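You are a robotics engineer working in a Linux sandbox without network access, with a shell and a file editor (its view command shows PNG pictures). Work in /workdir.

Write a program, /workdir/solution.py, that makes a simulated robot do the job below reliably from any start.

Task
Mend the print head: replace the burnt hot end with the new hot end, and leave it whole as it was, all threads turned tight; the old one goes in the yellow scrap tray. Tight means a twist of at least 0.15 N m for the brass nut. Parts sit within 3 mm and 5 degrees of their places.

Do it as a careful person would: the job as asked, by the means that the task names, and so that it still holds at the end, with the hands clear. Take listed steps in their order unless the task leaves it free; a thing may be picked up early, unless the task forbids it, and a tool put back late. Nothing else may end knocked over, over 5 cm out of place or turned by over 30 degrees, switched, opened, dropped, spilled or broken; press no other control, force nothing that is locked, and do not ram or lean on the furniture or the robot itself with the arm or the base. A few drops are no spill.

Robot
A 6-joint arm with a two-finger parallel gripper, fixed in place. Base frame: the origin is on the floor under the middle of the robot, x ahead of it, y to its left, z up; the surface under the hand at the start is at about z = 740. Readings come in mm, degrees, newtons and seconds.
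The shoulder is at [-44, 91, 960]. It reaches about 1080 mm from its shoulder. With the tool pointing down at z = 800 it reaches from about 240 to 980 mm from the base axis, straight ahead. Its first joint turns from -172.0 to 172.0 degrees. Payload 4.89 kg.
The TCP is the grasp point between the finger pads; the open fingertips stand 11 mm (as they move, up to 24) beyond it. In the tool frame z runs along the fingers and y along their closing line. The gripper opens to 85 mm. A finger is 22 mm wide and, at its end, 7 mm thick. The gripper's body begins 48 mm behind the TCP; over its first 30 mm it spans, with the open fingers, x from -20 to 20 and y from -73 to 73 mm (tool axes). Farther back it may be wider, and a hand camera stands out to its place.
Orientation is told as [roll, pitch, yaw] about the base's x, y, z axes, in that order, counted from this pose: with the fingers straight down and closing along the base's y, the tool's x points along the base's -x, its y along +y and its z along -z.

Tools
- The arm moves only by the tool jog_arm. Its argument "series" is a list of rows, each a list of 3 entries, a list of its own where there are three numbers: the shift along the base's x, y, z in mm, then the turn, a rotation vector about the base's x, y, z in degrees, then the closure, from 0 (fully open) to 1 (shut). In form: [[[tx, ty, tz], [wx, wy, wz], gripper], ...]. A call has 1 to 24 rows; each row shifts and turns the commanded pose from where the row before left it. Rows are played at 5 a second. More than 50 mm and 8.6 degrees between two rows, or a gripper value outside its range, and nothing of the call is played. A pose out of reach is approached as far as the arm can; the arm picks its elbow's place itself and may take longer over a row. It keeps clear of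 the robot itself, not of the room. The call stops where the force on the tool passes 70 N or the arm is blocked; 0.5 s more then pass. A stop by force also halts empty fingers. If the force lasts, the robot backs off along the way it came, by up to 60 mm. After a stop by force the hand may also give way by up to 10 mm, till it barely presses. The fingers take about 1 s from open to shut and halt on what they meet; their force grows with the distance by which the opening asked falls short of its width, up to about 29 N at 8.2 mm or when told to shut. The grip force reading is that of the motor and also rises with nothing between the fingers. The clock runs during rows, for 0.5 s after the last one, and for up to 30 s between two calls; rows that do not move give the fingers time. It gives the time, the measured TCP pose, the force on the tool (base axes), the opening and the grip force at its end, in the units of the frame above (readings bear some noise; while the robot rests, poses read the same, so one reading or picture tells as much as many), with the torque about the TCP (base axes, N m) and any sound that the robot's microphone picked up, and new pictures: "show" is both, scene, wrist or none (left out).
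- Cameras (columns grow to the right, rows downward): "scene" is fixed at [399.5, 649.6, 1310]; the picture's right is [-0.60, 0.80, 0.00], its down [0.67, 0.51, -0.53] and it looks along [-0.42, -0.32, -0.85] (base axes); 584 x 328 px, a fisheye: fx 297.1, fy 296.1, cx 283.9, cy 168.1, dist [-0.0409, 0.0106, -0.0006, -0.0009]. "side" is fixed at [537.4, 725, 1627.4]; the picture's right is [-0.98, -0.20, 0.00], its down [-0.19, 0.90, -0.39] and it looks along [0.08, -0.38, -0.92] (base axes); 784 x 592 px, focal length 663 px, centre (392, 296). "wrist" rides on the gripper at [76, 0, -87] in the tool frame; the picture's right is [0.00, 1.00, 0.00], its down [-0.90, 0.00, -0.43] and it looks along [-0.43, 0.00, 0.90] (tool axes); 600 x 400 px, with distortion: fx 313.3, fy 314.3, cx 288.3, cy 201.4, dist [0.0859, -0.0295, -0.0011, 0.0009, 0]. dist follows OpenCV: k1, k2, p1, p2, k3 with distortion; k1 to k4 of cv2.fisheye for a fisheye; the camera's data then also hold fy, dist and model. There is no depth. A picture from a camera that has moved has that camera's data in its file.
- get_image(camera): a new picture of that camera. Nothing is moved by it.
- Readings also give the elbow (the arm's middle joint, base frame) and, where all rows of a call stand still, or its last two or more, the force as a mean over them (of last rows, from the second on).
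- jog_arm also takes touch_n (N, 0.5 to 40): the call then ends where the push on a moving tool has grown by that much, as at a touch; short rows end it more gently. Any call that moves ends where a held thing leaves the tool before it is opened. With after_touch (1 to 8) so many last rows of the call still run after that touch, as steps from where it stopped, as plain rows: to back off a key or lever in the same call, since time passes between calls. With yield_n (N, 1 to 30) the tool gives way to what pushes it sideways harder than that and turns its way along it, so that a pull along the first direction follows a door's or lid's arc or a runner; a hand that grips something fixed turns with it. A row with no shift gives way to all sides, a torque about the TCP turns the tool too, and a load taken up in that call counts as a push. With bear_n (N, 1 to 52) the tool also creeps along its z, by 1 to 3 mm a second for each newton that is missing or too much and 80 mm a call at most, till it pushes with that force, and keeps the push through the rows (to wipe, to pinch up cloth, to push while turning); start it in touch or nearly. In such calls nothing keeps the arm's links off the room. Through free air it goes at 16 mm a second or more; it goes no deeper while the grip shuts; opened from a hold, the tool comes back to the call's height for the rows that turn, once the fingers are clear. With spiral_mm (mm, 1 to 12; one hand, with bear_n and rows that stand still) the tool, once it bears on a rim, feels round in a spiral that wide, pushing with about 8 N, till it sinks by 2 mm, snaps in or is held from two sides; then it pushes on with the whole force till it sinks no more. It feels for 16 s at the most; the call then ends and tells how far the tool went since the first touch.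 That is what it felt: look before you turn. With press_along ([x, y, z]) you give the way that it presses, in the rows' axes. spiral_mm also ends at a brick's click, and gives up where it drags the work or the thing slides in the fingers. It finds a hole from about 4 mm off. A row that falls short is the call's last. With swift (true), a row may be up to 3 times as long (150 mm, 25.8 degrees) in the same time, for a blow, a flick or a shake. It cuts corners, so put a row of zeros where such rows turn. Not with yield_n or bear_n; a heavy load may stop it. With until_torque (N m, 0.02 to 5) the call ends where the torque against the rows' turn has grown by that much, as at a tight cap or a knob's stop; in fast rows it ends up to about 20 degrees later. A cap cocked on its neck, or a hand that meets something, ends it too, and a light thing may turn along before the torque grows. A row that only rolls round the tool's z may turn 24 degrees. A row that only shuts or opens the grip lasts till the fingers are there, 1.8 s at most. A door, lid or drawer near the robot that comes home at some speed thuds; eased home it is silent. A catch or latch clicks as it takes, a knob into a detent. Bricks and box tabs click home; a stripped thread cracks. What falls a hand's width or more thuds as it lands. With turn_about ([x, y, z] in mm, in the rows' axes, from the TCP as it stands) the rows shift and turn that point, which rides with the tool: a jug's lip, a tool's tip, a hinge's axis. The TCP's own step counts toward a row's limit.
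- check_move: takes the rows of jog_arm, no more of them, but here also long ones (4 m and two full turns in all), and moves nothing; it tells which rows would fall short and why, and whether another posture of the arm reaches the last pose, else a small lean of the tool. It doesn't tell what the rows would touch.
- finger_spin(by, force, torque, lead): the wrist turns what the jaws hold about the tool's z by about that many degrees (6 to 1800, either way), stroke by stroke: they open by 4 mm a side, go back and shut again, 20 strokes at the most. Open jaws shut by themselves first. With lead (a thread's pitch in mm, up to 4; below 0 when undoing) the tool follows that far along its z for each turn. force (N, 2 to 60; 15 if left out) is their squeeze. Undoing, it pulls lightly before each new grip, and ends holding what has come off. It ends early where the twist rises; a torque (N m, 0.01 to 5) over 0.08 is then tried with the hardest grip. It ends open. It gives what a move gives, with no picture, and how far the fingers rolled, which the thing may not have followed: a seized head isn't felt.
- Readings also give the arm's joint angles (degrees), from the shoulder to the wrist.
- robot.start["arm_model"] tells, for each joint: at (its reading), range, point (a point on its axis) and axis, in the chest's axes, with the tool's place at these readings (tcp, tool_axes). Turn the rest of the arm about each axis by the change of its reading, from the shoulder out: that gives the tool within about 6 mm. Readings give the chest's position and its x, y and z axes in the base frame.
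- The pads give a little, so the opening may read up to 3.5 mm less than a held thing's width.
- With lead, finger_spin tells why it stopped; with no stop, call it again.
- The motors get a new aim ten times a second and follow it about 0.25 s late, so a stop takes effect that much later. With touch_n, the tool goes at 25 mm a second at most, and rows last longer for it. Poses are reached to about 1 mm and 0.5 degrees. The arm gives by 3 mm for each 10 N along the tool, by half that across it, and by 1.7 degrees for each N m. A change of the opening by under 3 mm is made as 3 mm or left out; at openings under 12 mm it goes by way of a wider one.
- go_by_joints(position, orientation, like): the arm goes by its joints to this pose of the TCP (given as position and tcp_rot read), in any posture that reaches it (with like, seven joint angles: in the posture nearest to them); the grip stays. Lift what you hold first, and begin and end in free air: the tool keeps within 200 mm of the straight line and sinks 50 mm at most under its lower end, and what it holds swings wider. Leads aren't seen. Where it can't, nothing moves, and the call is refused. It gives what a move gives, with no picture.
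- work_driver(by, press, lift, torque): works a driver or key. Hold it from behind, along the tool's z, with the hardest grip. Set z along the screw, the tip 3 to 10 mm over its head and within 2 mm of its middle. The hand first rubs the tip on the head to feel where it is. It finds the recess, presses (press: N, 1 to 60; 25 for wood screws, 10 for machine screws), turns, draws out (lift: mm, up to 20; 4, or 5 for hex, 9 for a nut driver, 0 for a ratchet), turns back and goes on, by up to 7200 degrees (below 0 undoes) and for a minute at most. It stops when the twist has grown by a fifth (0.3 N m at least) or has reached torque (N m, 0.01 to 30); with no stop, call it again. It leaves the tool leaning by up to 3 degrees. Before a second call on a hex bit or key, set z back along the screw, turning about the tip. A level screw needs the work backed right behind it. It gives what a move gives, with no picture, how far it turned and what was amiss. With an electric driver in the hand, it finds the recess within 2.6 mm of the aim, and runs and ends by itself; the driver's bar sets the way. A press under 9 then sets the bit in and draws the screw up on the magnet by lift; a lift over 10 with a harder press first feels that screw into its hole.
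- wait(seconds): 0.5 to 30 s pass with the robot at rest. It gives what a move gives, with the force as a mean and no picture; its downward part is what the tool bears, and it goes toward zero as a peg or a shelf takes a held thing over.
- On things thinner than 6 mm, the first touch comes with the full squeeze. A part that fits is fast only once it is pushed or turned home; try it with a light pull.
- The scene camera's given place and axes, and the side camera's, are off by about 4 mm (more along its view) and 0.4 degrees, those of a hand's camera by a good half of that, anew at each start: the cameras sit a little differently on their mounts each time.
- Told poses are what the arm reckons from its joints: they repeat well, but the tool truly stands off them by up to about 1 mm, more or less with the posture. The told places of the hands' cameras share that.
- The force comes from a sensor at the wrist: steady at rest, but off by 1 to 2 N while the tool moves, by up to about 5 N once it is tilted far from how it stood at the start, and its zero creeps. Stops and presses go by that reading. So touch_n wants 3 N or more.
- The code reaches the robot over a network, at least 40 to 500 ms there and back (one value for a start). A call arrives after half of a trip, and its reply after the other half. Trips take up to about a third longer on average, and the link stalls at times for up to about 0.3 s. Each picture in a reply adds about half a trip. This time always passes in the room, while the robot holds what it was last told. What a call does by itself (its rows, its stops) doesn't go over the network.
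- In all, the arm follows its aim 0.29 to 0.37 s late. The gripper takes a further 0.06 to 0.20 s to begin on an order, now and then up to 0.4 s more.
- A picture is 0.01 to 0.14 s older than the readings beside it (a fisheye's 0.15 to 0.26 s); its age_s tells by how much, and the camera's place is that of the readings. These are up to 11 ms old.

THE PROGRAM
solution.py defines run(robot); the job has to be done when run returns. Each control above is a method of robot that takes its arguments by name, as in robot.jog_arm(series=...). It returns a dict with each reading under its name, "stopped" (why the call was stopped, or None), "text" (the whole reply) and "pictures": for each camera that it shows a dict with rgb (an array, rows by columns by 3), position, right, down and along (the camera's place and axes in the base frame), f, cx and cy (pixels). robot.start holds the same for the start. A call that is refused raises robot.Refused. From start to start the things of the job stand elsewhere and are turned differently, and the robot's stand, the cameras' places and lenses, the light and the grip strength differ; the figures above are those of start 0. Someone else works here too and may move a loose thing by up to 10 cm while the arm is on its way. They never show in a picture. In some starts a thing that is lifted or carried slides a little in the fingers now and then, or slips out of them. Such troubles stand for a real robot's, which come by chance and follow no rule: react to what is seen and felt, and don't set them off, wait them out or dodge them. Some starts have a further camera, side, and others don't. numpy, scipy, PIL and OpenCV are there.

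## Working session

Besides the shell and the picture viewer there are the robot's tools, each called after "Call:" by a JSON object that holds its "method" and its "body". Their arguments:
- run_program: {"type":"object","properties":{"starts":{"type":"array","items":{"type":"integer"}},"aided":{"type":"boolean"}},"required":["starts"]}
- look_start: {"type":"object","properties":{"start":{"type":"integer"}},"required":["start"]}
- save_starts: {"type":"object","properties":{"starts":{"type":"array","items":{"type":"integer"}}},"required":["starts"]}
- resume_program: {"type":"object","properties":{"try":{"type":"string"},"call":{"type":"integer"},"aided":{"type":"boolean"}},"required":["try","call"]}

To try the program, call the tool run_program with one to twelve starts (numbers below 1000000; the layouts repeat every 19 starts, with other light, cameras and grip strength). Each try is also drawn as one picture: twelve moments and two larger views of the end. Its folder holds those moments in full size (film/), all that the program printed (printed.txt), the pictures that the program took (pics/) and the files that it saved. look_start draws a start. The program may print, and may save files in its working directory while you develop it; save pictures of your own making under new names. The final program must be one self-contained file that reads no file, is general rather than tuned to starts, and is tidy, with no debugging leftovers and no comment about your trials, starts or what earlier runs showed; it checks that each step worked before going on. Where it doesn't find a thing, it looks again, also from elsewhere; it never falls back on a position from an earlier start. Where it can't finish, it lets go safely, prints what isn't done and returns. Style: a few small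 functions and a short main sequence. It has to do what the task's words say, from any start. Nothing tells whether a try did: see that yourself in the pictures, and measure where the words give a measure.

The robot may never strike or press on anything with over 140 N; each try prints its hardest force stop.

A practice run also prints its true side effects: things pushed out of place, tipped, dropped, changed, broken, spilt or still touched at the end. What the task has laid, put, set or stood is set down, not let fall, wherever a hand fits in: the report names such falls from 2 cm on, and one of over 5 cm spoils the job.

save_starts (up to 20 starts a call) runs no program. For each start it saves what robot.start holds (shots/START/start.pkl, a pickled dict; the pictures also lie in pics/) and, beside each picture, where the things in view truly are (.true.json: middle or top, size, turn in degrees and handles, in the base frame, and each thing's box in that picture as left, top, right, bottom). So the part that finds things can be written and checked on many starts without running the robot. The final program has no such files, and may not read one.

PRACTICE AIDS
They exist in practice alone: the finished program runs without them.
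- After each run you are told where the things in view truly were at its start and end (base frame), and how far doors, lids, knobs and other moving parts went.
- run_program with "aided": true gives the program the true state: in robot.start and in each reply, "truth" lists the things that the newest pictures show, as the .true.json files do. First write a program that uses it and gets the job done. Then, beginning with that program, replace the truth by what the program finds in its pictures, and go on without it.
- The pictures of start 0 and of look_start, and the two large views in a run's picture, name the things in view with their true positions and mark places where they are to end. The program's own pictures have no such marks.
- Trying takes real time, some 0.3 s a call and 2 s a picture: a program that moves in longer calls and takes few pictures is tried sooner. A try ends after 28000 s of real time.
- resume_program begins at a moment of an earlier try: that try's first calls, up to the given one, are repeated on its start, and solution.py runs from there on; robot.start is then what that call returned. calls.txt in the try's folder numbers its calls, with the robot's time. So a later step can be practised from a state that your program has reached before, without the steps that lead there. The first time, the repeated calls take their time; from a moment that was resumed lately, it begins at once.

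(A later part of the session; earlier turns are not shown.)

```bash
cd /workdir && sed -n 961,1436p solution.py
```

```text
        tops, area = self.tops(part, self.leaflet), window(view.eye, 1.3 * (view.eye[2] - self.table))
        points = np.dstack([PLAN[area], tops[area] + 8])
        clues = Evidence(view, part.shape, self.scene(part), self.table).at(points, part.shape.colours[0])
        clues = gaussian_filter(np.maximum(clues, 0) * self.explored(tops)[area], (5 + part.shape.radius / 5) / CELL)
        for _ in range(2):
            best = np.unravel_index(clues.argmax(), clues.shape)
            if clues[best] > 0.15:
                near = np.linalg.norm(PLAN[area] - PLAN[area][best], axis=-1) < part.shape.radius + 20
                clues[near] = 0
                yield pose((*PLAN[area][best], tops[area][near].max()))

    def locate(self, part):
        """Find a part in whatever way it lies."""
        self.scene()
        part.lost, part.on_head = True, None
        self.arm.move(raised(self.arm.tool, 40))
        self.arm.set_width(FULL_WIDTH)
        for looks, overview in enumerate(self.overviews(part.place)):
            for base in self.bases:
                self.track(base, overview) or self.detect(base, overview)
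            for spot in self.hints(part, overview):
                height = spot[2, 3] - self.table + part.shape.radius + 45
                views = [self.look_at(spot, height, bearing(spot) + turn, 25) for turn in (135, 45, -45, -135)]
                for base, view in product(self.bases, views):
                    self.track(base, view)
                flat, askew = search(views, part.shape, spot, self.scene(part), self.table)
                fitted = judge(views, part.shape, self.head.place @ part.seat, self.scene(part), np.ones(6), (4, 3))
                place, quality = max(fitted, flat, key=itemgetter(1))
                if askew[1] > 1.25 * quality:
                    place, quality = askew
                if quality > max(0.12 - 0.02 * looks, 0.08):
                    part.place, part.lost = part.facing(place, heading(part.place)), False
                    return self.note_if_fitted(part)
        raise Failure(f"the {part.name} was not found")

    def note_if_fitted(self, part):
        """Count a part to the head if it sits in its place; the nut may stand higher on its stud."""
        place = inverse(self.head.place) @ part.facing(part.place, heading(self.head.place))
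        seat = raised(part.seat, np.clip(place[2, 3] - part.seat[2, 3], 0, 9) if part is self.nut else 0)
        if gap(place, seat) < 2.5 and angle_between(place, seat) < (12 if part.period != 180 else 4):
            part.on_head = seat


# ---------------------------------------------------------------- gripping and setting down

TRIES = 12
GAP = 14.0          # how much wider than a part the fingers open
HOVER = 40.0
MOST_TILT = 58.0
# The ways to fit a grasp in: cost, opening to spare, room for the fingers and room round the upper arm's axis.
SQUEEZES = ((0, GAP, 2, LINK_RADIUS), (50, 8, 1, LINK_RADIUS), (130, 5, -1, LINK_RADIUS), (1500, 8, 0, 62))
IN_HAND = np.array([3, 0.5, 3, 1, 5, 1])   # how far a held part may be off, in the tool's axes


def best_side(part, grasp, width, now_up):
    """The cost and the direction of the best side to have up when a part in this grasp is set down."""
    ups = np.array(part.upright + part.halfway + [now_up])
    rank = np.repeat([0, 1, 2], [len(part.upright), len(part.halfway), 1])
    tilt, lean = slant(-grasp[:3, 2], ups), np.abs(90 - slant(grasp[:3, 1], ups))
    hand = np.vstack([fingers(width + GAP).corners, HAND[::4]])
    drop = (part.shape.corners @ ups.T).min(0) - (apply(grasp, hand) @ ups.T).min(0)
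    unfit = (tilt > MOST_TILT) | (lean > 25) | (drop > 6)
    cost = 1e3 * unfit + 200 * rank + 0.5 * tilt + lean + 5 * np.maximum(drop, 0)
    return cost.min(), ups[cost.argmin()]


def grasps(part):
    """The ways to pinch a part as it lies: their cost, the tool's pose in its frame and its width there."""
    up = part.place[2, :3]
    for (point, line, width), side, angle in product(part.holds, (1, -1), range(0, 360, 5)):
        frame = pose(point) @ aligning(Y, side * line) @ pose(pitch=angle)
        tilt, lean = slant(-frame[:3, 2], up), abs(90 - slant(line, up))
        for depth, shift in product((10, 6, 3), (0, 8, -8)) if tilt < MOST_TILT and lean < 25 else ():
            grasp = frame @ pose((shift, 0, depth - tip_length(width)))
            off_centre = abs(shift) + np.linalg.norm(point - part.shape.centre)
            cost = best_side(part, grasp, width, up)[0] + 0.6 * tilt + lean + off_centre - 4 * depth
            yield cost + np.random.uniform(0, 10), grasp, width


def choose_grasp(bench, part):
    """The best grasp that has room, with the part's width in it, the fingers' opening and a pose to start from."""
    scene, relief = bench.scene(part), bench.relief(margin=CELL)
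    options = sorted(product(grasps(part), SQUEEZES), key=lambda option: option[0][0] + option[1][0])
    for (_, grasp, width), (_, spare, margin, girth) in options:
        tool = part.place @ grasp
        if (headroom(relief, apply(tool, HAND)) > 2
                and all(clearance(apply(tool, finger_points(opening)[::every]), scene, bench.table).min() > margin
                        for every in (20, 1) for opening in (width + spare, width))
                and part.shape.distance(apply(grasp, finger_points(width + 3))).min() > 0
                and bench.clear(tool, width, relief, -np.inf, girth)):
            for back in range(20, 90, 10):
                if bench.clear(tool @ pose((0, 0, -back)), width + spare, relief, 3, girth):
                    return grasp, width, width + spare, tool @ pose((0, 0, -back))
    raise Failure(f"the {part.name} lies where the fingers cannot get at it")


def levelled(bench, part, place, relief, girth=LINK_RADIUS):
    """The upright pose next to place, if a part that lies so can be taken in its grip for fitting."""
    place = part.facing(place, bearing(place) - heading(part.grip) if part is bench.nut else heading(place))
    level = pose(apply(place, part.shape.centre), heading(place)) @ pose(-part.shape.centre)
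    if angle_between(place, level) < 12 and bench.clear(level @ part.grip, part.width + GAP, relief, 0.5, girth):
        return level
    return None


def ready(bench, part):
    """Whether the part lies so that the fingers can take it in its grip for fitting."""
    if part.on_head is not None or part is bench.old:
        return part.on_head is not None
    level = levelled(bench, part, part.place, bench.relief(part, CELL), LINK_RADIUS - 10)
    if level is not None:
        part.place = level
    return level is not None


def reach_around(bench, part, confirmed):
    """Bring the open fingers round a part that lies ready; tells whether it is still there.

    Where two searches have confirmed the part's place, a doubtful picture does not count against it.
    """
    arm, watched = bench.arm, part if part.on_head is None else bench.head

    def seen_at():
        if bench.track(watched, bench.look()) or confirmed:
            bench.scene()
            return part.place @ part.grip

    bench.scene()
    bench.travel(raised(part.place @ part.grip, HOVER))
    arm.set_width(part.width + GAP)
    target = seen_at()
    if target is None or not arm.settle(raised(target, HOVER)) or arm.feel(target) > 1.5:
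        return False
    closer = seen_at()
    return closer is not None and gap(closer, target) < 2.5 and arm.settle(closer)


def holding(bench):
    """Whether the part is still between the fingers; if it is not, it counts as lost."""
    if bench.held and abs(bench.arm.width - bench.held_width) > 3.5:
        let_go(bench).lost = True
    return bench.held is not None


def take_hold(bench, part, width):
    """Close the fingers on a part and lift it a little; tells whether it came along."""
    arm = bench.arm
    arm.set_width(0)
    if part is bench.old and not bench.makeshift:   # its block is wider if it has rolled
        width = float(np.clip(arm.width, width, 26))
    bench.held, bench.in_hand, bench.held_width, part.on_head = part, inverse(arm.tool) @ part.place, width, None
    lifted = raised(arm.tool, 8)
    away = lifted @ pose((0, 0, -7 - slant(-lifted[:3, 2]) / 2))
    if holding(bench) and not arm.follow([lifted, away], 4, touch_n=7):
        let_go(bench).lost = True
    return holding(bench)


def let_go(bench):
    """Open the fingers and draw them back; returns the part."""
    arm, part = bench.arm, bench.held
    bench.scene()
    arm.set_width(bench.held_width + GAP)
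    bench.held = None
    arm.move(arm.tool @ pose((0, 0, -30)), step=10)
    return part


def grab(bench, part):
    """Pick a part up, by its grip for fitting if it lies ready for that; tells whether it is in the hand."""
    arm, expected, confirmed = bench.arm, part.place, False
    if part.lost:
        bench.locate(part)
        confirmed = gap(part.place, expected) < 4 and angle_between(part.place, expected) < 10
    bench.makeshift = not ready(bench, part)
    if not bench.makeshift:
        if reach_around(bench, part, confirmed):
            if part is bench.nut and part.on_head is not None:
                unscrew(bench)
            return take_hold(bench, part, part.width)
    else:
        grasp, width, opening, start = choose_grasp(bench, part)
        arm.set_width(opening)
        bench.travel(start)
        if arm.settle(start) and arm.feel(part.place @ grasp) < 3:
            return take_hold(bench, part, width)
        arm.feel(start)
    part.lost = True
    return False


def gripped_for_fitting(bench):
    off = bench.in_hand @ bench.held.grip
    return not bench.makeshift and np.linalg.norm(off[:3, 3]) < 5 and angle_between(off, np.eye(4)) < 10


def roomy_poses(bench, spots, tool, width, liked=lambda target, relief: True):
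    """The tool's poses over the spots, turned this way and that, at which it has room; the liked ones first."""
    relief, turns = bench.relief(bench.held, 2 * CELL), sorted(range(-165, 181, 15), key=abs)
    targets = [spot @ pose(yaw=bearing(spot) + turn) @ tool for spot in spots for turn in turns]
    for target in chain((target for target in targets if liked(target, relief)), targets):
        if bench.clear(target, width, relief, -8):
            yield target
    raise Failure("there is no room for the hand on the table")


def set_down(bench, spots):
    """Lower the held part onto one of the spots, the best way up that its grasp allows; tells whether that worked."""
    arm, part, width = bench.arm, bench.held, bench.held_width + GAP
    usual, grasp = gripped_for_fitting(bench), inverse(bench.in_hand)
    up = best_side(part, grasp, bench.held_width, (arm.tool @ bench.in_hand)[2, :3])[1]
    rest = aligning(up, Z) @ pose(-part.shape.centre)
    rest = pose((0, 0, -apply(rest, part.shape.corners)[:, 2].min()), -heading(rest @ part.grip)) @ rest

    def easy_to_take_again(tool, relief):
        place = tool @ bench.in_hand
        if slant(up, part.upright).min() < 1:
            return part is bench.old or levelled(bench, part, place, relief) is not None
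        x, y, _ = place[:3, :3] @ part.upright[0]
        leaning = pose(apply(place, part.shape.centre), np.degrees(np.arctan2(y, x)), pitch=45)
        return bench.clear(leaning @ pose((0, 0, 22)) @ DOWN, width, relief, -6)

    for target in islice(roomy_poses(bench, spots, rest @ grasp, width, easy_to_take_again), 0, None, 10):
        bench.travel(target)
        if not holding(bench) or arm.feel(raised(target, -4), step=2) < 20:
            break
    if not holding(bench):
        return False
    let_go(bench)
    part.place = target @ bench.in_hand
    if not (usual and bench.track(part, bench.look())):
        bench.locate(part)
    return True


# ---------------------------------------------------------------- the job

TIGHT_TORQUE, PROOF_TORQUE = 0.25, 0.18
TRAY_FLOOR = 4.0
BY_THE_FINS = pose((0, 0, 22.6)) @ DOWN   # the grip for a fitted hot end whose block is too far off
THREAD_START = 6.0   # how far over its seat the nut meets the thread
PROBES = [radius * spoke for radius, every in ((0, 24), (1.5, 4), (0, 24), (2.7, 3)) for spoke in SPOKES[::every]]


def feel_table(bench):
    """Measure the table's height with the fingertips."""
    arm, tips_down = bench.arm, next(roomy_poses(bench, bench.free_spots(), raised(DOWN, tip_length(25)), 25))
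    bench.travel(raised(tips_down, 30))
    arm.set_width(25)
    if arm.feel(raised(tips_down, -20), step=1.5) < 2:
        raise Failure("the table was not felt")
    bench.table = arm.tool[2, 3] - tip_length(25)
    for base in bench.bases:
        base.place = at_height(base.place, bench.table)
    arm.move(raised(tips_down, 30))
    arm.set_width(FULL_WIDTH)


def calibrate(bench):
    """Find the camera's true place on the hand from three views of the head."""
    head = bench.head
    for _ in range(3):
        views = [bench.look_at(head.place, 125, heading(head.place) + turn) for turn in (-90, 0, 90)]
        place, support, mount = fit(views, HEAD, head.place, bench.scene(head),
                                    [*LEVEL[:2], 0, *LEVEL[3:], 3, 3, 5, 0.3, 0.3, 0.3], (24, 12, 6, 3, 3))
        if support > 0.55:
            head.place, bench.mount = place, bench.mount @ mount
            return
        bench.find(head)
    raise Failure("the print head could not be measured")


def get_ready(bench):
    bench.find(*bench.bases)
    bench.find_leaflet()
    bench.look_at(bench.head.place, 300, bearing(bench.head.place), 50)
    feel_table(bench)
    calibrate(bench)
    view = bench.look_at(bench.spares.place, 150, bearing(bench.spares.place), 20)
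    bench.track(bench.spares, view)
    if not bench.detect(bench.new, view, TRAY_FLOOR + 11.2):
        bench.new.place, bench.new.lost = bench.spares.place, True


def unscrew(bench):
    """Turn the nut, which lies between the fingers, off its stud."""
    arm, nut = bench.arm, bench.nut
    start, left = nut.place @ nut.grip, max(THREAD_START - (nut.on_head - nut.seat)[2, 3], 0)
    if left < THREAD_START / 2:   # a nut that has fallen onto its stud may stick till it is turned in a little
        arm.spin(60)
    for turns in np.arange(2, left + 5, 2):
        if arm.spin(-720):
            break
        arm.settle(raised(start, min(turns, left)))
    nut.place = arm.tool @ inverse(nut.grip)


def tighten(bench):
    """Turn the nut, which is held on its stud, down; tells whether it withstands the proof twist."""
    arm, nut, tight = bench.arm, bench.nut, False
    for _ in range(6):
        stop = arm.spin(720, torque=TIGHT_TORQUE)
        if stop:
            break
        arm.settle(at_height(bench.head.place @ nut.seat @ nut.grip, arm.tool[2, 3]))
    if "twist" in stop:
        arm.set_width(0)
        arm.jog([(np.zeros(3), -Z)] * 6, until_torque=PROOF_TORQUE)
        tight = "torque" in arm.stop
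    return tight


def check_hold(bench, view):
    """Measure how the held part sits in the fingers; it may have slid outwards, but not inwards."""
    part, tilts = bench.held, bench.held is not bench.nut
    for slid in (True, False):
        spread = spread_in(bench.in_hand, IN_HAND * [1, 1, slid, tilts, tilts, tilts])
        place, support, _ = fit([view], part.shape, view.tool @ bench.in_hand, bench.scene(part), spread)
        in_hand = inverse(view.tool) @ place
        if in_hand[2, 3] > bench.in_hand[2, 3] + 0.8:
            break
    if support > 0.35:
        bench.in_hand = in_hand


def line_up(bench, seat, height):
    """Carry the held part to that height over a seat on the head; returns the tool's pose for seating it, or None."""
    arm, head = bench.arm, bench.head
    bench.travel(head.place @ seat @ inverse(bench.in_hand))
    for _ in range(TRIES):
        if not holding(bench):
            break
        view = bench.look()
        check_hold(bench, view)
        if not bench.track(head, view):
            bench.find(head)
            bench.travel(head.place @ seat @ inverse(bench.in_hand))
            continue
        if not gripped_for_fitting(bench):
            break
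        target = head.place @ seat @ inverse(bench.in_hand)
        if gap(arm.tool, raised(target, height)) < 1.0:
            return target
        arm.settle(raised(target, height))
    return None


def is_caught(arm):
    """Try to lift the held part a little; tells whether the head holds it back."""
    return arm.feel(raised(arm.tool, 5), step=1.2) > 2.5


def insert(bench):
    """Lower the held part into its place on the head; tells whether it went in."""
    arm, seat = bench.arm, bench.held.seat
    for _ in range(4):
        target = line_up(bench, seat, 17)
        if target is None:
            break
        if arm.feel(raised(target, -1.5), step=1.2) > 5.5 and holding(bench):
            arm.jog(STILL, bear_n=5, spiral_mm=4)
        if arm.tool[2, 3] - target[2, 3] < 4.5 or is_caught(arm):
            return holding(bench)
    return False


def start_nut(bench):
    """Probe the stud's top with the held nut till it sinks down to the thread; tells whether it did."""
    arm, seat = bench.arm, raised(bench.nut.seat, THREAD_START)
    sunk = (bench.head.place @ seat @ inverse(bench.in_hand))[2, 3] + 1.3
    target = line_up(bench, seat, 6)
    for offset in PROBES if target is not None else ():
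        spot = pose(offset) @ target
        arm.settle(raised(spot, 6))
        arm.feel(raised(spot, -3), step=1.2)
        height = arm.tool[2, 3]
        if not holding(bench) or height < sunk or is_caught(arm):
            return holding(bench)
        sunk = max(sunk, height - 1.5)
    return False


def seated(bench, part, view):
    """Whether a part sits in its place on the head; if the picture leaves doubt, the part is searched for."""
    part.place, part.on_head = bench.head.place @ part.seat, None
    if bench.track(bench.head, view) and bench.track(part, view, np.array([3, 3, 3, 4, 4, 4])):
        bench.note_if_fitted(part)
    if part.on_head is None:
        bench.locate(part)
    return part.on_head is not None and gap(part.on_head, part.seat) < 2.5


def put_aside(bench, part):
    for _ in range(TRIES):
        if grab(bench, part) and set_down(bench, bench.free_spots()):
            return
    raise Failure(f"the {part.name} could not be put aside")


def check_tray(bench):
    tray = bench.scrap
    if not bench.track(tray, bench.look_at(tray.place, 90, bearing(tray.place), 25)):
        bench.find(tray)


def in_tray(bench, part):
    if part.lost:
        bench.locate(part)
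    else:
        check_tray(bench)
    return (np.abs(apply(inverse(bench.scrap.place) @ part.place, part.shape.corners)) < (65, 58, 35)).all()


def scrap(bench, part):
    if not bench.clear(raised(bench.head.place @ part.seat @ part.grip, HOVER), part.width, bench.relief()):
        part.grip, part.width = BY_THE_FINS, 22
    for _ in range(TRIES):
        if grab(bench, part):
            check_tray(bench)
            if holding(bench):
                set_down(bench, [pose(apply(bench.scrap.place, (0, 0, TRAY_FLOOR)))])
        if in_tray(bench, part):
            return
    raise Failure(f"the {part.name} is not in the scrap tray")


def try_fitting(bench, part):
    """One attempt to fit a part; tells whether it worked."""
    screwed = part is bench.nut
    if grab(bench, part) and gripped_for_fitting(bench) and (start_nut(bench) if screwed else insert(bench)):
        fast = tighten(bench) if screwed else True
        let_go(bench)
        return seated(bench, part, bench.look()) and fast
    if holding(bench):
        set_down(bench, bench.free_spots())
    return False


def refit(bench, part, *beneath):
    """Fit a part; if the one beneath it is seen to have shifted meanwhile, that is put right first."""
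    head = bench.head
    for _ in range(TRIES):
        fitted = try_fitting(bench, part)
        on_top = part.lost or gap(part.place, head.place, axes=2) < 80
        visible = beneath and not (on_top and part is bench.shroud)
        if visible and not seated(bench, beneath[0], bench.look_at(head.place, 125, heading(head.place))):
            if on_top:
                put_aside(bench, part)
            refit(bench, *beneath)
        elif fitted:
            return
    raise Failure(f"the {part.name} is not fitted")


def withdraw(bench):
    """Put down what is still in the hand and take the hand away."""
    arm = bench.arm
    if bench.held:
        arm.feel(at_height(arm.tool, bench.table))
        let_go(bench)
    arm.move(within_reach(at_height(arm.tool, max(arm.tool[2, 3], bench.table + 220))))


def run(robot):
    bench = Bench(robot)
    try:
        get_ready(bench)
        put_aside(bench, bench.nut)
        put_aside(bench, bench.shroud)
        scrap(bench, bench.old)
        refit(bench, bench.new)
        refit(bench, bench.shroud, bench.new)
        refit(bench, bench.nut, bench.shroud, bench.new)
    except (Failure, robot.Refused) as trouble:
        print("The print head is not mended:", trouble)
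    withdraw(bench)
```

Call:
{"method": "run_program", "body": {"starts": [5000,5001,5002,5003,5004,5005,5006,5007,5008,5009,5010,5011], "aided": false}}

```text
start 5000: the program ran to its end; ended at 626 s after 157 calls; force stops 0; side effects: none; picture: runs/052_start5000/film.png
truly, at the start (base frame, mm): spare print head middle [615.0, 417.0, 780.0], turned 112.0 degrees; new hot end middle [780.0, 335.0, 755.0], turned 139.0 degrees; fan shroud middle [626.0, 422.0, 795.0], turned 112.0 degrees; brass nut middle [610.0, 462.0, 819.0], turned 112.0 degrees; burnt hot end middle [630.0, 423.0, 787.0], turned 112.0 degrees; yellow scrap tray top [492.0, 603.0, 744.0], turned 137.0 degrees; leaflet middle [417.0, 280.0, 873.0], turned 135.0 degrees; spares tray middle [785.0, 341.0, 746.0], turned 139.0 degrees
truly, at the end (base frame, mm): spare print head middle [615.0, 417.0, 780.0], turned 112.0 degrees; new hot end middle [630.0, 423.0, 787.0], turned 113.0 degrees; fan shroud middle [626.0, 422.0, 795.0], turned 112.0 degrees; brass nut middle [610.0, 462.0, 819.0], turned -83.0 degrees; burnt hot end middle [493.0, 602.0, 755.0], turned 144.0 degrees; yellow scrap tray top [492.0, 603.0, 744.0], turned 137.0 degrees; spares tray middle [785.0, 341.0, 746.0], turned 139.0 degrees; leaflet middle [417.0, 280.0, 873.0], turned 135.0 degrees; yellow scrap tray middle [492.0, 603.0, 752.0], turned 137.0 degrees

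start 5001: the program ran to its end; ended at 677 s after 161 calls; force stops 0; side effects: none; picture: runs/052_start5001/film.png
truly, at the start (base frame, mm): spare print head middle [660.0, 444.0, 780.0], turned 141.0 degrees; new hot end middle [799.0, 340.0, 755.0], turned 129.0 degrees; fan shroud middle [668.0, 453.0, 795.0], turned 141.0 degrees; brass nut middle [635.0, 480.0, 819.0], turned 141.0 degrees; burnt hot end middle [670.0, 456.0, 787.0], turned 141.0 degrees; yellow scrap tray top [503.0, 619.0, 744.0], turned 163.0 degrees; leaflet middle [422.0, 273.0, 873.0], turned 131.0 degrees; yellow scrap tray middle [503.0, 619.0, 752.0], turned 163.0 degrees; yellow t-shirt middle [302.0, 800.0, 771.0], its own corners (two of the hem, then the upper outer ends) [[258.0, 795.0, 742.0], [307.0, 829.0, 741.0], [340.0, 883.0, 741.0], [294.0, 740.0, 741.0]], the middle of its top edge [352.0, 828.0, 762.0], 20% lying open
truly, at the end (base frame, mm): spare print head middle [660.0, 444.0, 780.0], turned 141.0 degrees; new hot end middle [670.0, 456.0, 787.0], turned 141.0 degrees; fan shroud middle [668.0, 453.0, 795.0], turned 141.0 degrees; brass nut middle [634.0, 480.0, 819.0], turned -52.0 degrees; burnt hot end middle [503.0, 619.0, 755.0], turned 144.0 degrees; yellow scrap tray top [503.0, 619.0, 744.0], turned 163.0 degrees; spares tray middle [806.0, 345.0, 746.0], turned 129.0 degrees; yellow scrap tray middle [503.0, 619.0, 752.0], turned 163.0 degrees; leaflet middle [422.0, 273.0, 873.0], turned 131.0 degrees

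start 5002: the program ran to its end; ended at 1014 s after 271 calls; force stops 0; side effects: none; picture: runs/052_start5002/film.png
truly, at the start (base frame, mm): spare print head middle [627.0, 552.0, 780.0], turned 171.0 degrees; new hot end middle [695.0, 329.0, 755.0], turned 150.0 degrees; fan shroud middle [629.0, 564.0, 795.0], turned 171.0 degrees; brass nut middle [586.0, 571.0, 819.0], turned 171.0 degrees; burnt hot end middle [629.0, 568.0, 787.0], turned 171.0 degrees; yellow scrap tray top [427.0, 607.0, 744.0], turned 131.0 degrees; yellow t-shirt middle [231.0, 800.0, 771.0], its own corners (two of the hem, then the upper outer ends) [[187.0, 796.0, 742.0], [236.0, 829.0, 741.0], [269.0, 883.0, 741.0], [223.0, 740.0, 741.0]], the middle of its top edge [281.0, 828.0, 762.0], 20% lying open; yellow scrap tray middle [427.0, 607.0, 752.0], turned 131.0 degrees
truly, at the end (base frame, mm): spare print head middle [627.0, 552.0, 780.0], turned 171.0 degrees; new hot end middle [630.0, 568.0, 787.0], turned 171.0 degrees; fan shroud middle [628.0, 564.0, 795.0], turned 171.0 degrees; brass nut middle [586.0, 571.0, 819.0], turned -43.0 degrees; burnt hot end middle [424.0, 607.0, 755.0], turned 149.0 degrees; yellow scrap tray top [424.0, 608.0, 744.0], turned 132.0 degrees; yellow scrap tray middle [424.0, 608.0, 752.0], turned 132.0 degrees; spares tray middle [699.0, 336.0, 746.0], turned 150.0 degrees; leaflet middle [367.0, 282.0, 873.0], turned 136.0 degrees

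start 5003: the program ran to its end; ended at 649 s after 165 calls; force stops 0; side effects: none; picture: runs/052_start5003/film.png
truly, at the start (base frame, mm): spare print head middle [636.0, 499.0, 780.0], turned 134.0 degrees; new hot end middle [747.0, 307.0, 755.0], turned 137.0 degrees; fan shroud middle [644.0, 508.0, 795.0], turned 134.0 degrees; brass nut middle [615.0, 539.0, 819.0], turned 134.0 degrees; burnt hot end middle [647.0, 510.0, 787.0], turned 134.0 degrees; yellow scrap tray top [473.0, 588.0, 744.0], turned 154.0 degrees; leaflet middle [407.0, 210.0, 873.0], turned 135.0 degrees; spares tray middle [752.0, 313.0, 746.0], turned 137.0 degrees; yellow scrap tray middle [473.0, 588.0, 752.0], turned 154.0 degrees
truly, at the end (base frame, mm): spare print head middle [636.0, 499.0, 780.0], turned 134.0 degrees; new hot end middle [647.0, 510.0, 787.0], turned 134.0 degrees; fan shroud middle [644.0, 509.0, 795.0], turned 134.0 degrees; brass nut middle [615.0, 539.0, 819.0], turned -62.0 degrees; burnt hot end middle [474.0, 586.0, 755.0], turned 145.0 degrees; yellow scrap tray top [473.0, 588.0, 744.0], turned 154.0 degrees; yellow scrap tray middle [473.0, 588.0, 752.0], turned 154.0 degrees; spares tray middle [752.0, 313.0, 746.0], turned 137.0 degrees; leaflet middle [407.0, 210.0, 873.0], turned 135.0 degrees

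start 5004: the program ran to its end; ended at 682 s after 177 calls; force stops 0; side effects: none; picture: runs/052_start5004/film.png
truly, at the start (base frame, mm): spare print head middle [446.0, 483.0, 780.0], turned 114.0 degrees; new hot end middle [610.0, 379.0, 755.0], turned 114.0 degrees; fan shroud middle [457.0, 488.0, 795.0], turned 114.0 degrees; brass nut middle [439.0, 527.0, 819.0], turned 114.0 degrees; burnt hot end middle [460.0, 490.0, 787.0], turned 114.0 degrees; yellow scrap tray top [355.0, 654.0, 744.0], turned 137.0 degrees; spares tray middle [618.0, 383.0, 746.0], turned 114.0 degrees; leaflet middle [267.0, 297.0, 873.0], turned 131.0 degrees
truly, at the end (base frame, mm): spare print head middle [446.0, 483.0, 780.0], turned 115.0 degrees; new hot end middle [460.0, 489.0, 787.0], turned 115.0 degrees; fan shroud middle [456.0, 488.0, 795.0], turned 115.0 degrees; brass nut middle [439.0, 527.0, 819.0], turned -8.0 degrees; burnt hot end middle [356.0, 653.0, 755.0], turned 155.0 degrees; yellow scrap tray top [355.0, 654.0, 744.0], turned 137.0 degrees; spares tray middle [618.0, 383.0, 746.0], turned 114.0 degrees; yellow scrap tray middle [355.0, 654.0, 752.0], turned 137.0 degrees; leaflet middle [267.0, 297.0, 873.0], turned 131.0 degrees

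start 5005: the program ran to its end; ended at 675 s after 157 calls; force stops 0; side effects: none; picture: runs/052_start5005/film.png
truly, at the start (base frame, mm): spare print head middle [630.0, 387.0, 780.0], turned 172.0 degrees; new hot end middle [825.0, 308.0, 755.0], turned 157.0 degrees; fan shroud middle [631.0, 399.0, 795.0], turned 172.0 degrees; brass nut middle [589.0, 405.0, 819.0], turned 172.0 degrees; burnt hot end middle [632.0, 403.0, 787.0], turned 172.0 degrees; yellow scrap tray top [534.0, 560.0, 744.0], turned 124.0 degrees; leaflet middle [478.0, 237.0, 873.0], turned 135.0 degrees
truly, at the end (base frame, mm): spare print head middle [630.0, 387.0, 780.0], turned 172.0 degrees; new hot end middle [631.0, 403.0, 787.0], turned 173.0 degrees; fan shroud middle [631.0, 400.0, 795.0], turned 173.0 degrees; brass nut middle [589.0, 405.0, 819.0], turned -5.0 degrees; burnt hot end middle [535.0, 559.0, 755.0], turned 139.0 degrees; yellow scrap tray top [534.0, 560.0, 744.0], turned 124.0 degrees; leaflet middle [478.0, 237.0, 873.0], turned 135.0 degrees; yellow scrap tray middle [534.0, 560.0, 752.0], turned 124.0 degrees; spares tray middle [828.0, 315.0, 746.0], turned 157.0 degrees

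start 5006: the program ran to its end; ended at 1111 s after 319 calls; force stops 0; side effects: none; picture: runs/052_start5006/film.png
truly, at the start (base frame, mm): spare print head middle [639.0, 518.0, 780.0], turned 91.0 degrees; new hot end middle [693.0, 319.0, 755.0], turned 129.0 degrees; fan shroud middle [651.0, 519.0, 795.0], turned 91.0 degrees; brass nut middle [650.0, 562.0, 819.0], turned 91.0 degrees; burnt hot end middle [654.0, 519.0, 787.0], turned 91.0 degrees; yellow scrap tray top [436.0, 626.0, 744.0], turned 130.0 degrees; leaflet middle [395.0, 264.0, 873.0], turned 132.0 degrees; spares tray middle [700.0, 324.0, 746.0], turned 129.0 degrees
truly, at the end (base frame, mm): spare print head middle [637.0, 518.0, 780.0], turned 91.0 degrees; new hot end middle [653.0, 517.0, 787.0], turned 89.0 degrees; fan shroud middle [649.0, 519.0, 795.0], turned 91.0 degrees; brass nut middle [649.0, 561.0, 819.0], turned -7.0 degrees; burnt hot end middle [437.0, 626.0, 755.0], turned 149.0 degrees; yellow scrap tray top [436.0, 626.0, 744.0], turned 130.0 degrees; spares tray middle [700.0, 324.0, 746.0], turned 129.0 degrees; yellow scrap tray middle [436.0, 626.0, 752.0], turned 130.0 degrees; leaflet middle [395.0, 264.0, 873.0], turned 132.0 degrees

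start 5007: the program ran to its end; ended at 723 s after 194 calls; force stops 0; side effects: none; picture: runs/052_start5007/film.png
truly, at the start (base frame, mm): spare print head middle [650.0, 415.0, 780.0], turned 166.0 degrees; new hot end middle [787.0, 272.0, 755.0], turned 125.0 degrees; fan shroud middle [653.0, 427.0, 795.0], turned 166.0 degrees; brass nut middle [612.0, 437.0, 819.0], turned 166.0 degrees; burnt hot end middle [654.0, 430.0, 787.0], turned 166.0 degrees; yellow scrap tray top [498.0, 547.0, 744.0], turned 170.0 degrees; leaflet middle [471.0, 199.0, 873.0], turned 137.0 degrees
truly, at the end (base frame, mm): spare print head middle [650.0, 415.0, 780.0], turned 166.0 degrees; new hot end middle [654.0, 431.0, 787.0], turned 166.0 degrees; fan shroud middle [653.0, 426.0, 795.0], turned 166.0 degrees; brass nut middle [612.0, 437.0, 819.0], turned -36.0 degrees; burnt hot end middle [498.0, 547.0, 755.0], turned 142.0 degrees; yellow scrap tray top [498.0, 547.0, 744.0], turned 170.0 degrees; yellow scrap tray middle [498.0, 547.0, 752.0], turned 170.0 degrees; spares tray middle [794.0, 277.0, 746.0], turned 125.0 degrees; leaflet middle [471.0, 199.0, 873.0], turned 137.0 degrees

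start 5008: the program ran to its end; ended at 739 s after 199 calls; force stops 0; side effects: none; picture: runs/052_start5008/film.png
truly, at the start (base frame, mm): spare print head middle [692.0, 630.0, 780.0], turned 136.0 degrees; new hot end middle [722.0, 421.0, 755.0], turned 142.0 degrees; fan shroud middle [701.0, 639.0, 795.0], turned 136.0 degrees; brass nut middle [670.0, 669.0, 819.0], turned 136.0 degrees; burnt hot end middle [703.0, 642.0, 787.0], turned 136.0 degrees; yellow scrap tray top [491.0, 724.0, 744.0], turned 122.0 degrees; leaflet middle [417.0, 372.0, 873.0], turned 139.0 degrees
truly, at the end (base frame, mm): spare print head middle [692.0, 630.0, 780.0], turned 136.0 degrees; new hot end middle [703.0, 642.0, 787.0], turned 136.0 degrees; fan shroud middle [700.0, 639.0, 795.0], turned 136.0 degrees; brass nut middle [669.0, 669.0, 819.0], turned -63.0 degrees; burnt hot end middle [492.0, 723.0, 755.0], turned 149.0 degrees; yellow scrap tray top [491.0, 724.0, 744.0], turned 122.0 degrees; spares tray middle [727.0, 428.0, 746.0], turned 142.0 degrees; yellow scrap tray middle [491.0, 724.0, 752.0], turned 122.0 degrees; leaflet middle [417.0, 372.0, 873.0], turned 139.0 degrees

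start 5009: the program ran to its end; ended at 724 s after 200 calls; force stops 0; side effects: none; picture: runs/052_start5009/film.png
truly, at the start (base frame, mm): spare print head middle [543.0, 443.0, 780.0], turned 103.0 degrees; new hot end middle [697.0, 321.0, 755.0], turned 135.0 degrees; fan shroud middle [555.0, 446.0, 795.0], turned 103.0 degrees; brass nut middle [545.0, 488.0, 819.0], turned 103.0 degrees; burnt hot end middle [558.0, 447.0, 787.0], turned 103.0 degrees; yellow scrap tray top [416.0, 589.0, 744.0], turned 135.0 degrees; leaflet middle [364.0, 301.0, 873.0], turned 138.0 degrees; spares tray middle [703.0, 327.0, 746.0], turned 135.0 degrees; yellow scrap tray middle [416.0, 589.0, 752.0], turned 135.0 degrees
truly, at the end (base frame, mm): spare print head middle [543.0, 443.0, 780.0], turned 103.0 degrees; new hot end middle [558.0, 446.0, 787.0], turned 103.0 degrees; fan shroud middle [555.0, 446.0, 795.0], turned 103.0 degrees; brass nut middle [545.0, 488.0, 819.0], turned 84.0 degrees; burnt hot end middle [416.0, 589.0, 755.0], turned 149.0 degrees; yellow scrap tray top [417.0, 589.0, 744.0], turned 135.0 degrees; leaflet middle [364.0, 301.0, 873.0], turned 138.0 degrees; spares tray middle [703.0, 327.0, 746.0], turned 135.0 degrees; yellow scrap tray middle [417.0, 589.0, 752.0], turned 135.0 degrees

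start 5010: the program ran to its end; ended at 757 s after 191 calls; force stops 0; side effects: none; picture: runs/052_start5010/film.png
truly, at the start (base frame, mm): spare print head middle [532.0, 368.0, 780.0], turned 105.0 degrees; new hot end middle [699.0, 271.0, 755.0], turned 143.0 degrees; fan shroud middle [543.0, 371.0, 795.0], turned 105.0 degrees; brass nut middle [532.0, 412.0, 819.0], turned 105.0 degrees; burnt hot end middle [547.0, 372.0, 787.0], turned 105.0 degrees; yellow scrap tray top [446.0, 558.0, 744.0], turned 120.0 degrees; leaflet middle [376.0, 172.0, 873.0], turned 137.0 degrees; yellow scrap tray middle [446.0, 558.0, 752.0], turned 120.0 degrees; yellow t-shirt middle [231.0, 729.0, 771.0], its own corners (two of the hem, then the upper outer ends) [[188.0, 725.0, 742.0], [236.0, 758.0, 741.0], [269.0, 812.0, 741.0], [223.0, 669.0, 741.0]], the middle of its top edge [282.0, 757.0, 762.0], 20% lying open
truly, at the end (base frame, mm): spare print head middle [532.0, 368.0, 780.0], turned 105.0 degrees; new hot end middle [547.0, 372.0, 787.0], turned 106.0 degrees; fan shroud middle [543.0, 371.0, 795.0], turned 105.0 degrees; brass nut middle [532.0, 412.0, 819.0], turned -88.0 degrees; burnt hot end middle [446.0, 557.0, 755.0], turned 145.0 degrees; yellow scrap tray top [446.0, 558.0, 744.0], turned 120.0 degrees; spares tray middle [703.0, 278.0, 746.0], turned 143.0 degrees; leaflet middle [376.0, 172.0, 873.0], turned 137.0 degrees; yellow scrap tray middle [446.0, 558.0, 752.0], turned 120.0 degrees

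start 5011: the program ran to its end; ended at 629 s after 153 calls; force stops 0; side effects: none; picture: runs/052_start5011/film.png
truly, at the start (base frame, mm): spare print head middle [560.0, 420.0, 780.0], turned 118.0 degrees; new hot end middle [740.0, 287.0, 755.0], turned 153.0 degrees; fan shroud middle [571.0, 426.0, 795.0], turned 118.0 degrees; brass nut middle [551.0, 464.0, 819.0], turned 118.0 degrees; burnt hot end middle [574.0, 428.0, 787.0], turned 118.0 degrees; yellow scrap tray top [448.0, 564.0, 744.0], turned 153.0 degrees; leaflet middle [396.0, 255.0, 873.0], turned 136.0 degrees
truly, at the end (base frame, mm): spare print head middle [560.0, 420.0, 780.0], turned 118.0 degrees; new hot end middle [574.0, 429.0, 787.0], turned 119.0 degrees; fan shroud middle [571.0, 427.0, 795.0], turned 118.0 degrees; brass nut middle [551.0, 464.0, 819.0], turned -68.0 degrees; burnt hot end middle [448.0, 563.0, 755.0], turned 146.0 degrees; yellow scrap tray top [448.0, 564.0, 744.0], turned 153.0 degrees; leaflet middle [396.0, 255.0, 873.0], turned 136.0 degrees; yellow scrap tray middle [448.0, 564.0, 752.0], turned 153.0 degrees; spares tray middle [744.0, 294.0, 746.0], turned 153.0 degrees
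```

```bash
cd /workdir && for d in runs/052_start*; do echo "== $d: printed [$(cat $d/printed.txt 2>/dev/null | head -3)]"; done; ls runs/052_start5000; tail -14 runs/052_start5000/calls.txt | cut -c1-260
```

```text
== runs/052_start5000: printed []
== runs/052_start5001: printed []
== runs/052_start5002: printed []
== runs/052_start5003: printed []
== runs/052_start5004: printed []
== runs/052_start5005: printed []
== runs/052_start5006: printed []
== runs/052_start5007: printed []
== runs/052_start5008: printed []
== runs/052_start5009: printed []
== runs/052_start5010: printed []
== runs/052_start5011: printed []
calls.txt
film
film.png
pics
printed.txt
solution.py
144 549.2 s jog_arm
145 550.1 s jog_arm
146 592.1 s finger_spin
147 597.4 s jog_arm
148 598.4 s jog_arm
149 613.5 s finger_spin
150 615.1 s jog_arm
151 616.3 s jog_arm
152 618.0 s jog_arm
153 619.6 s jog_arm
154 619.7 s get_image
155 623.8 s jog_arm
156 624.0 s get_image
157 625.8 s jog_arm
```

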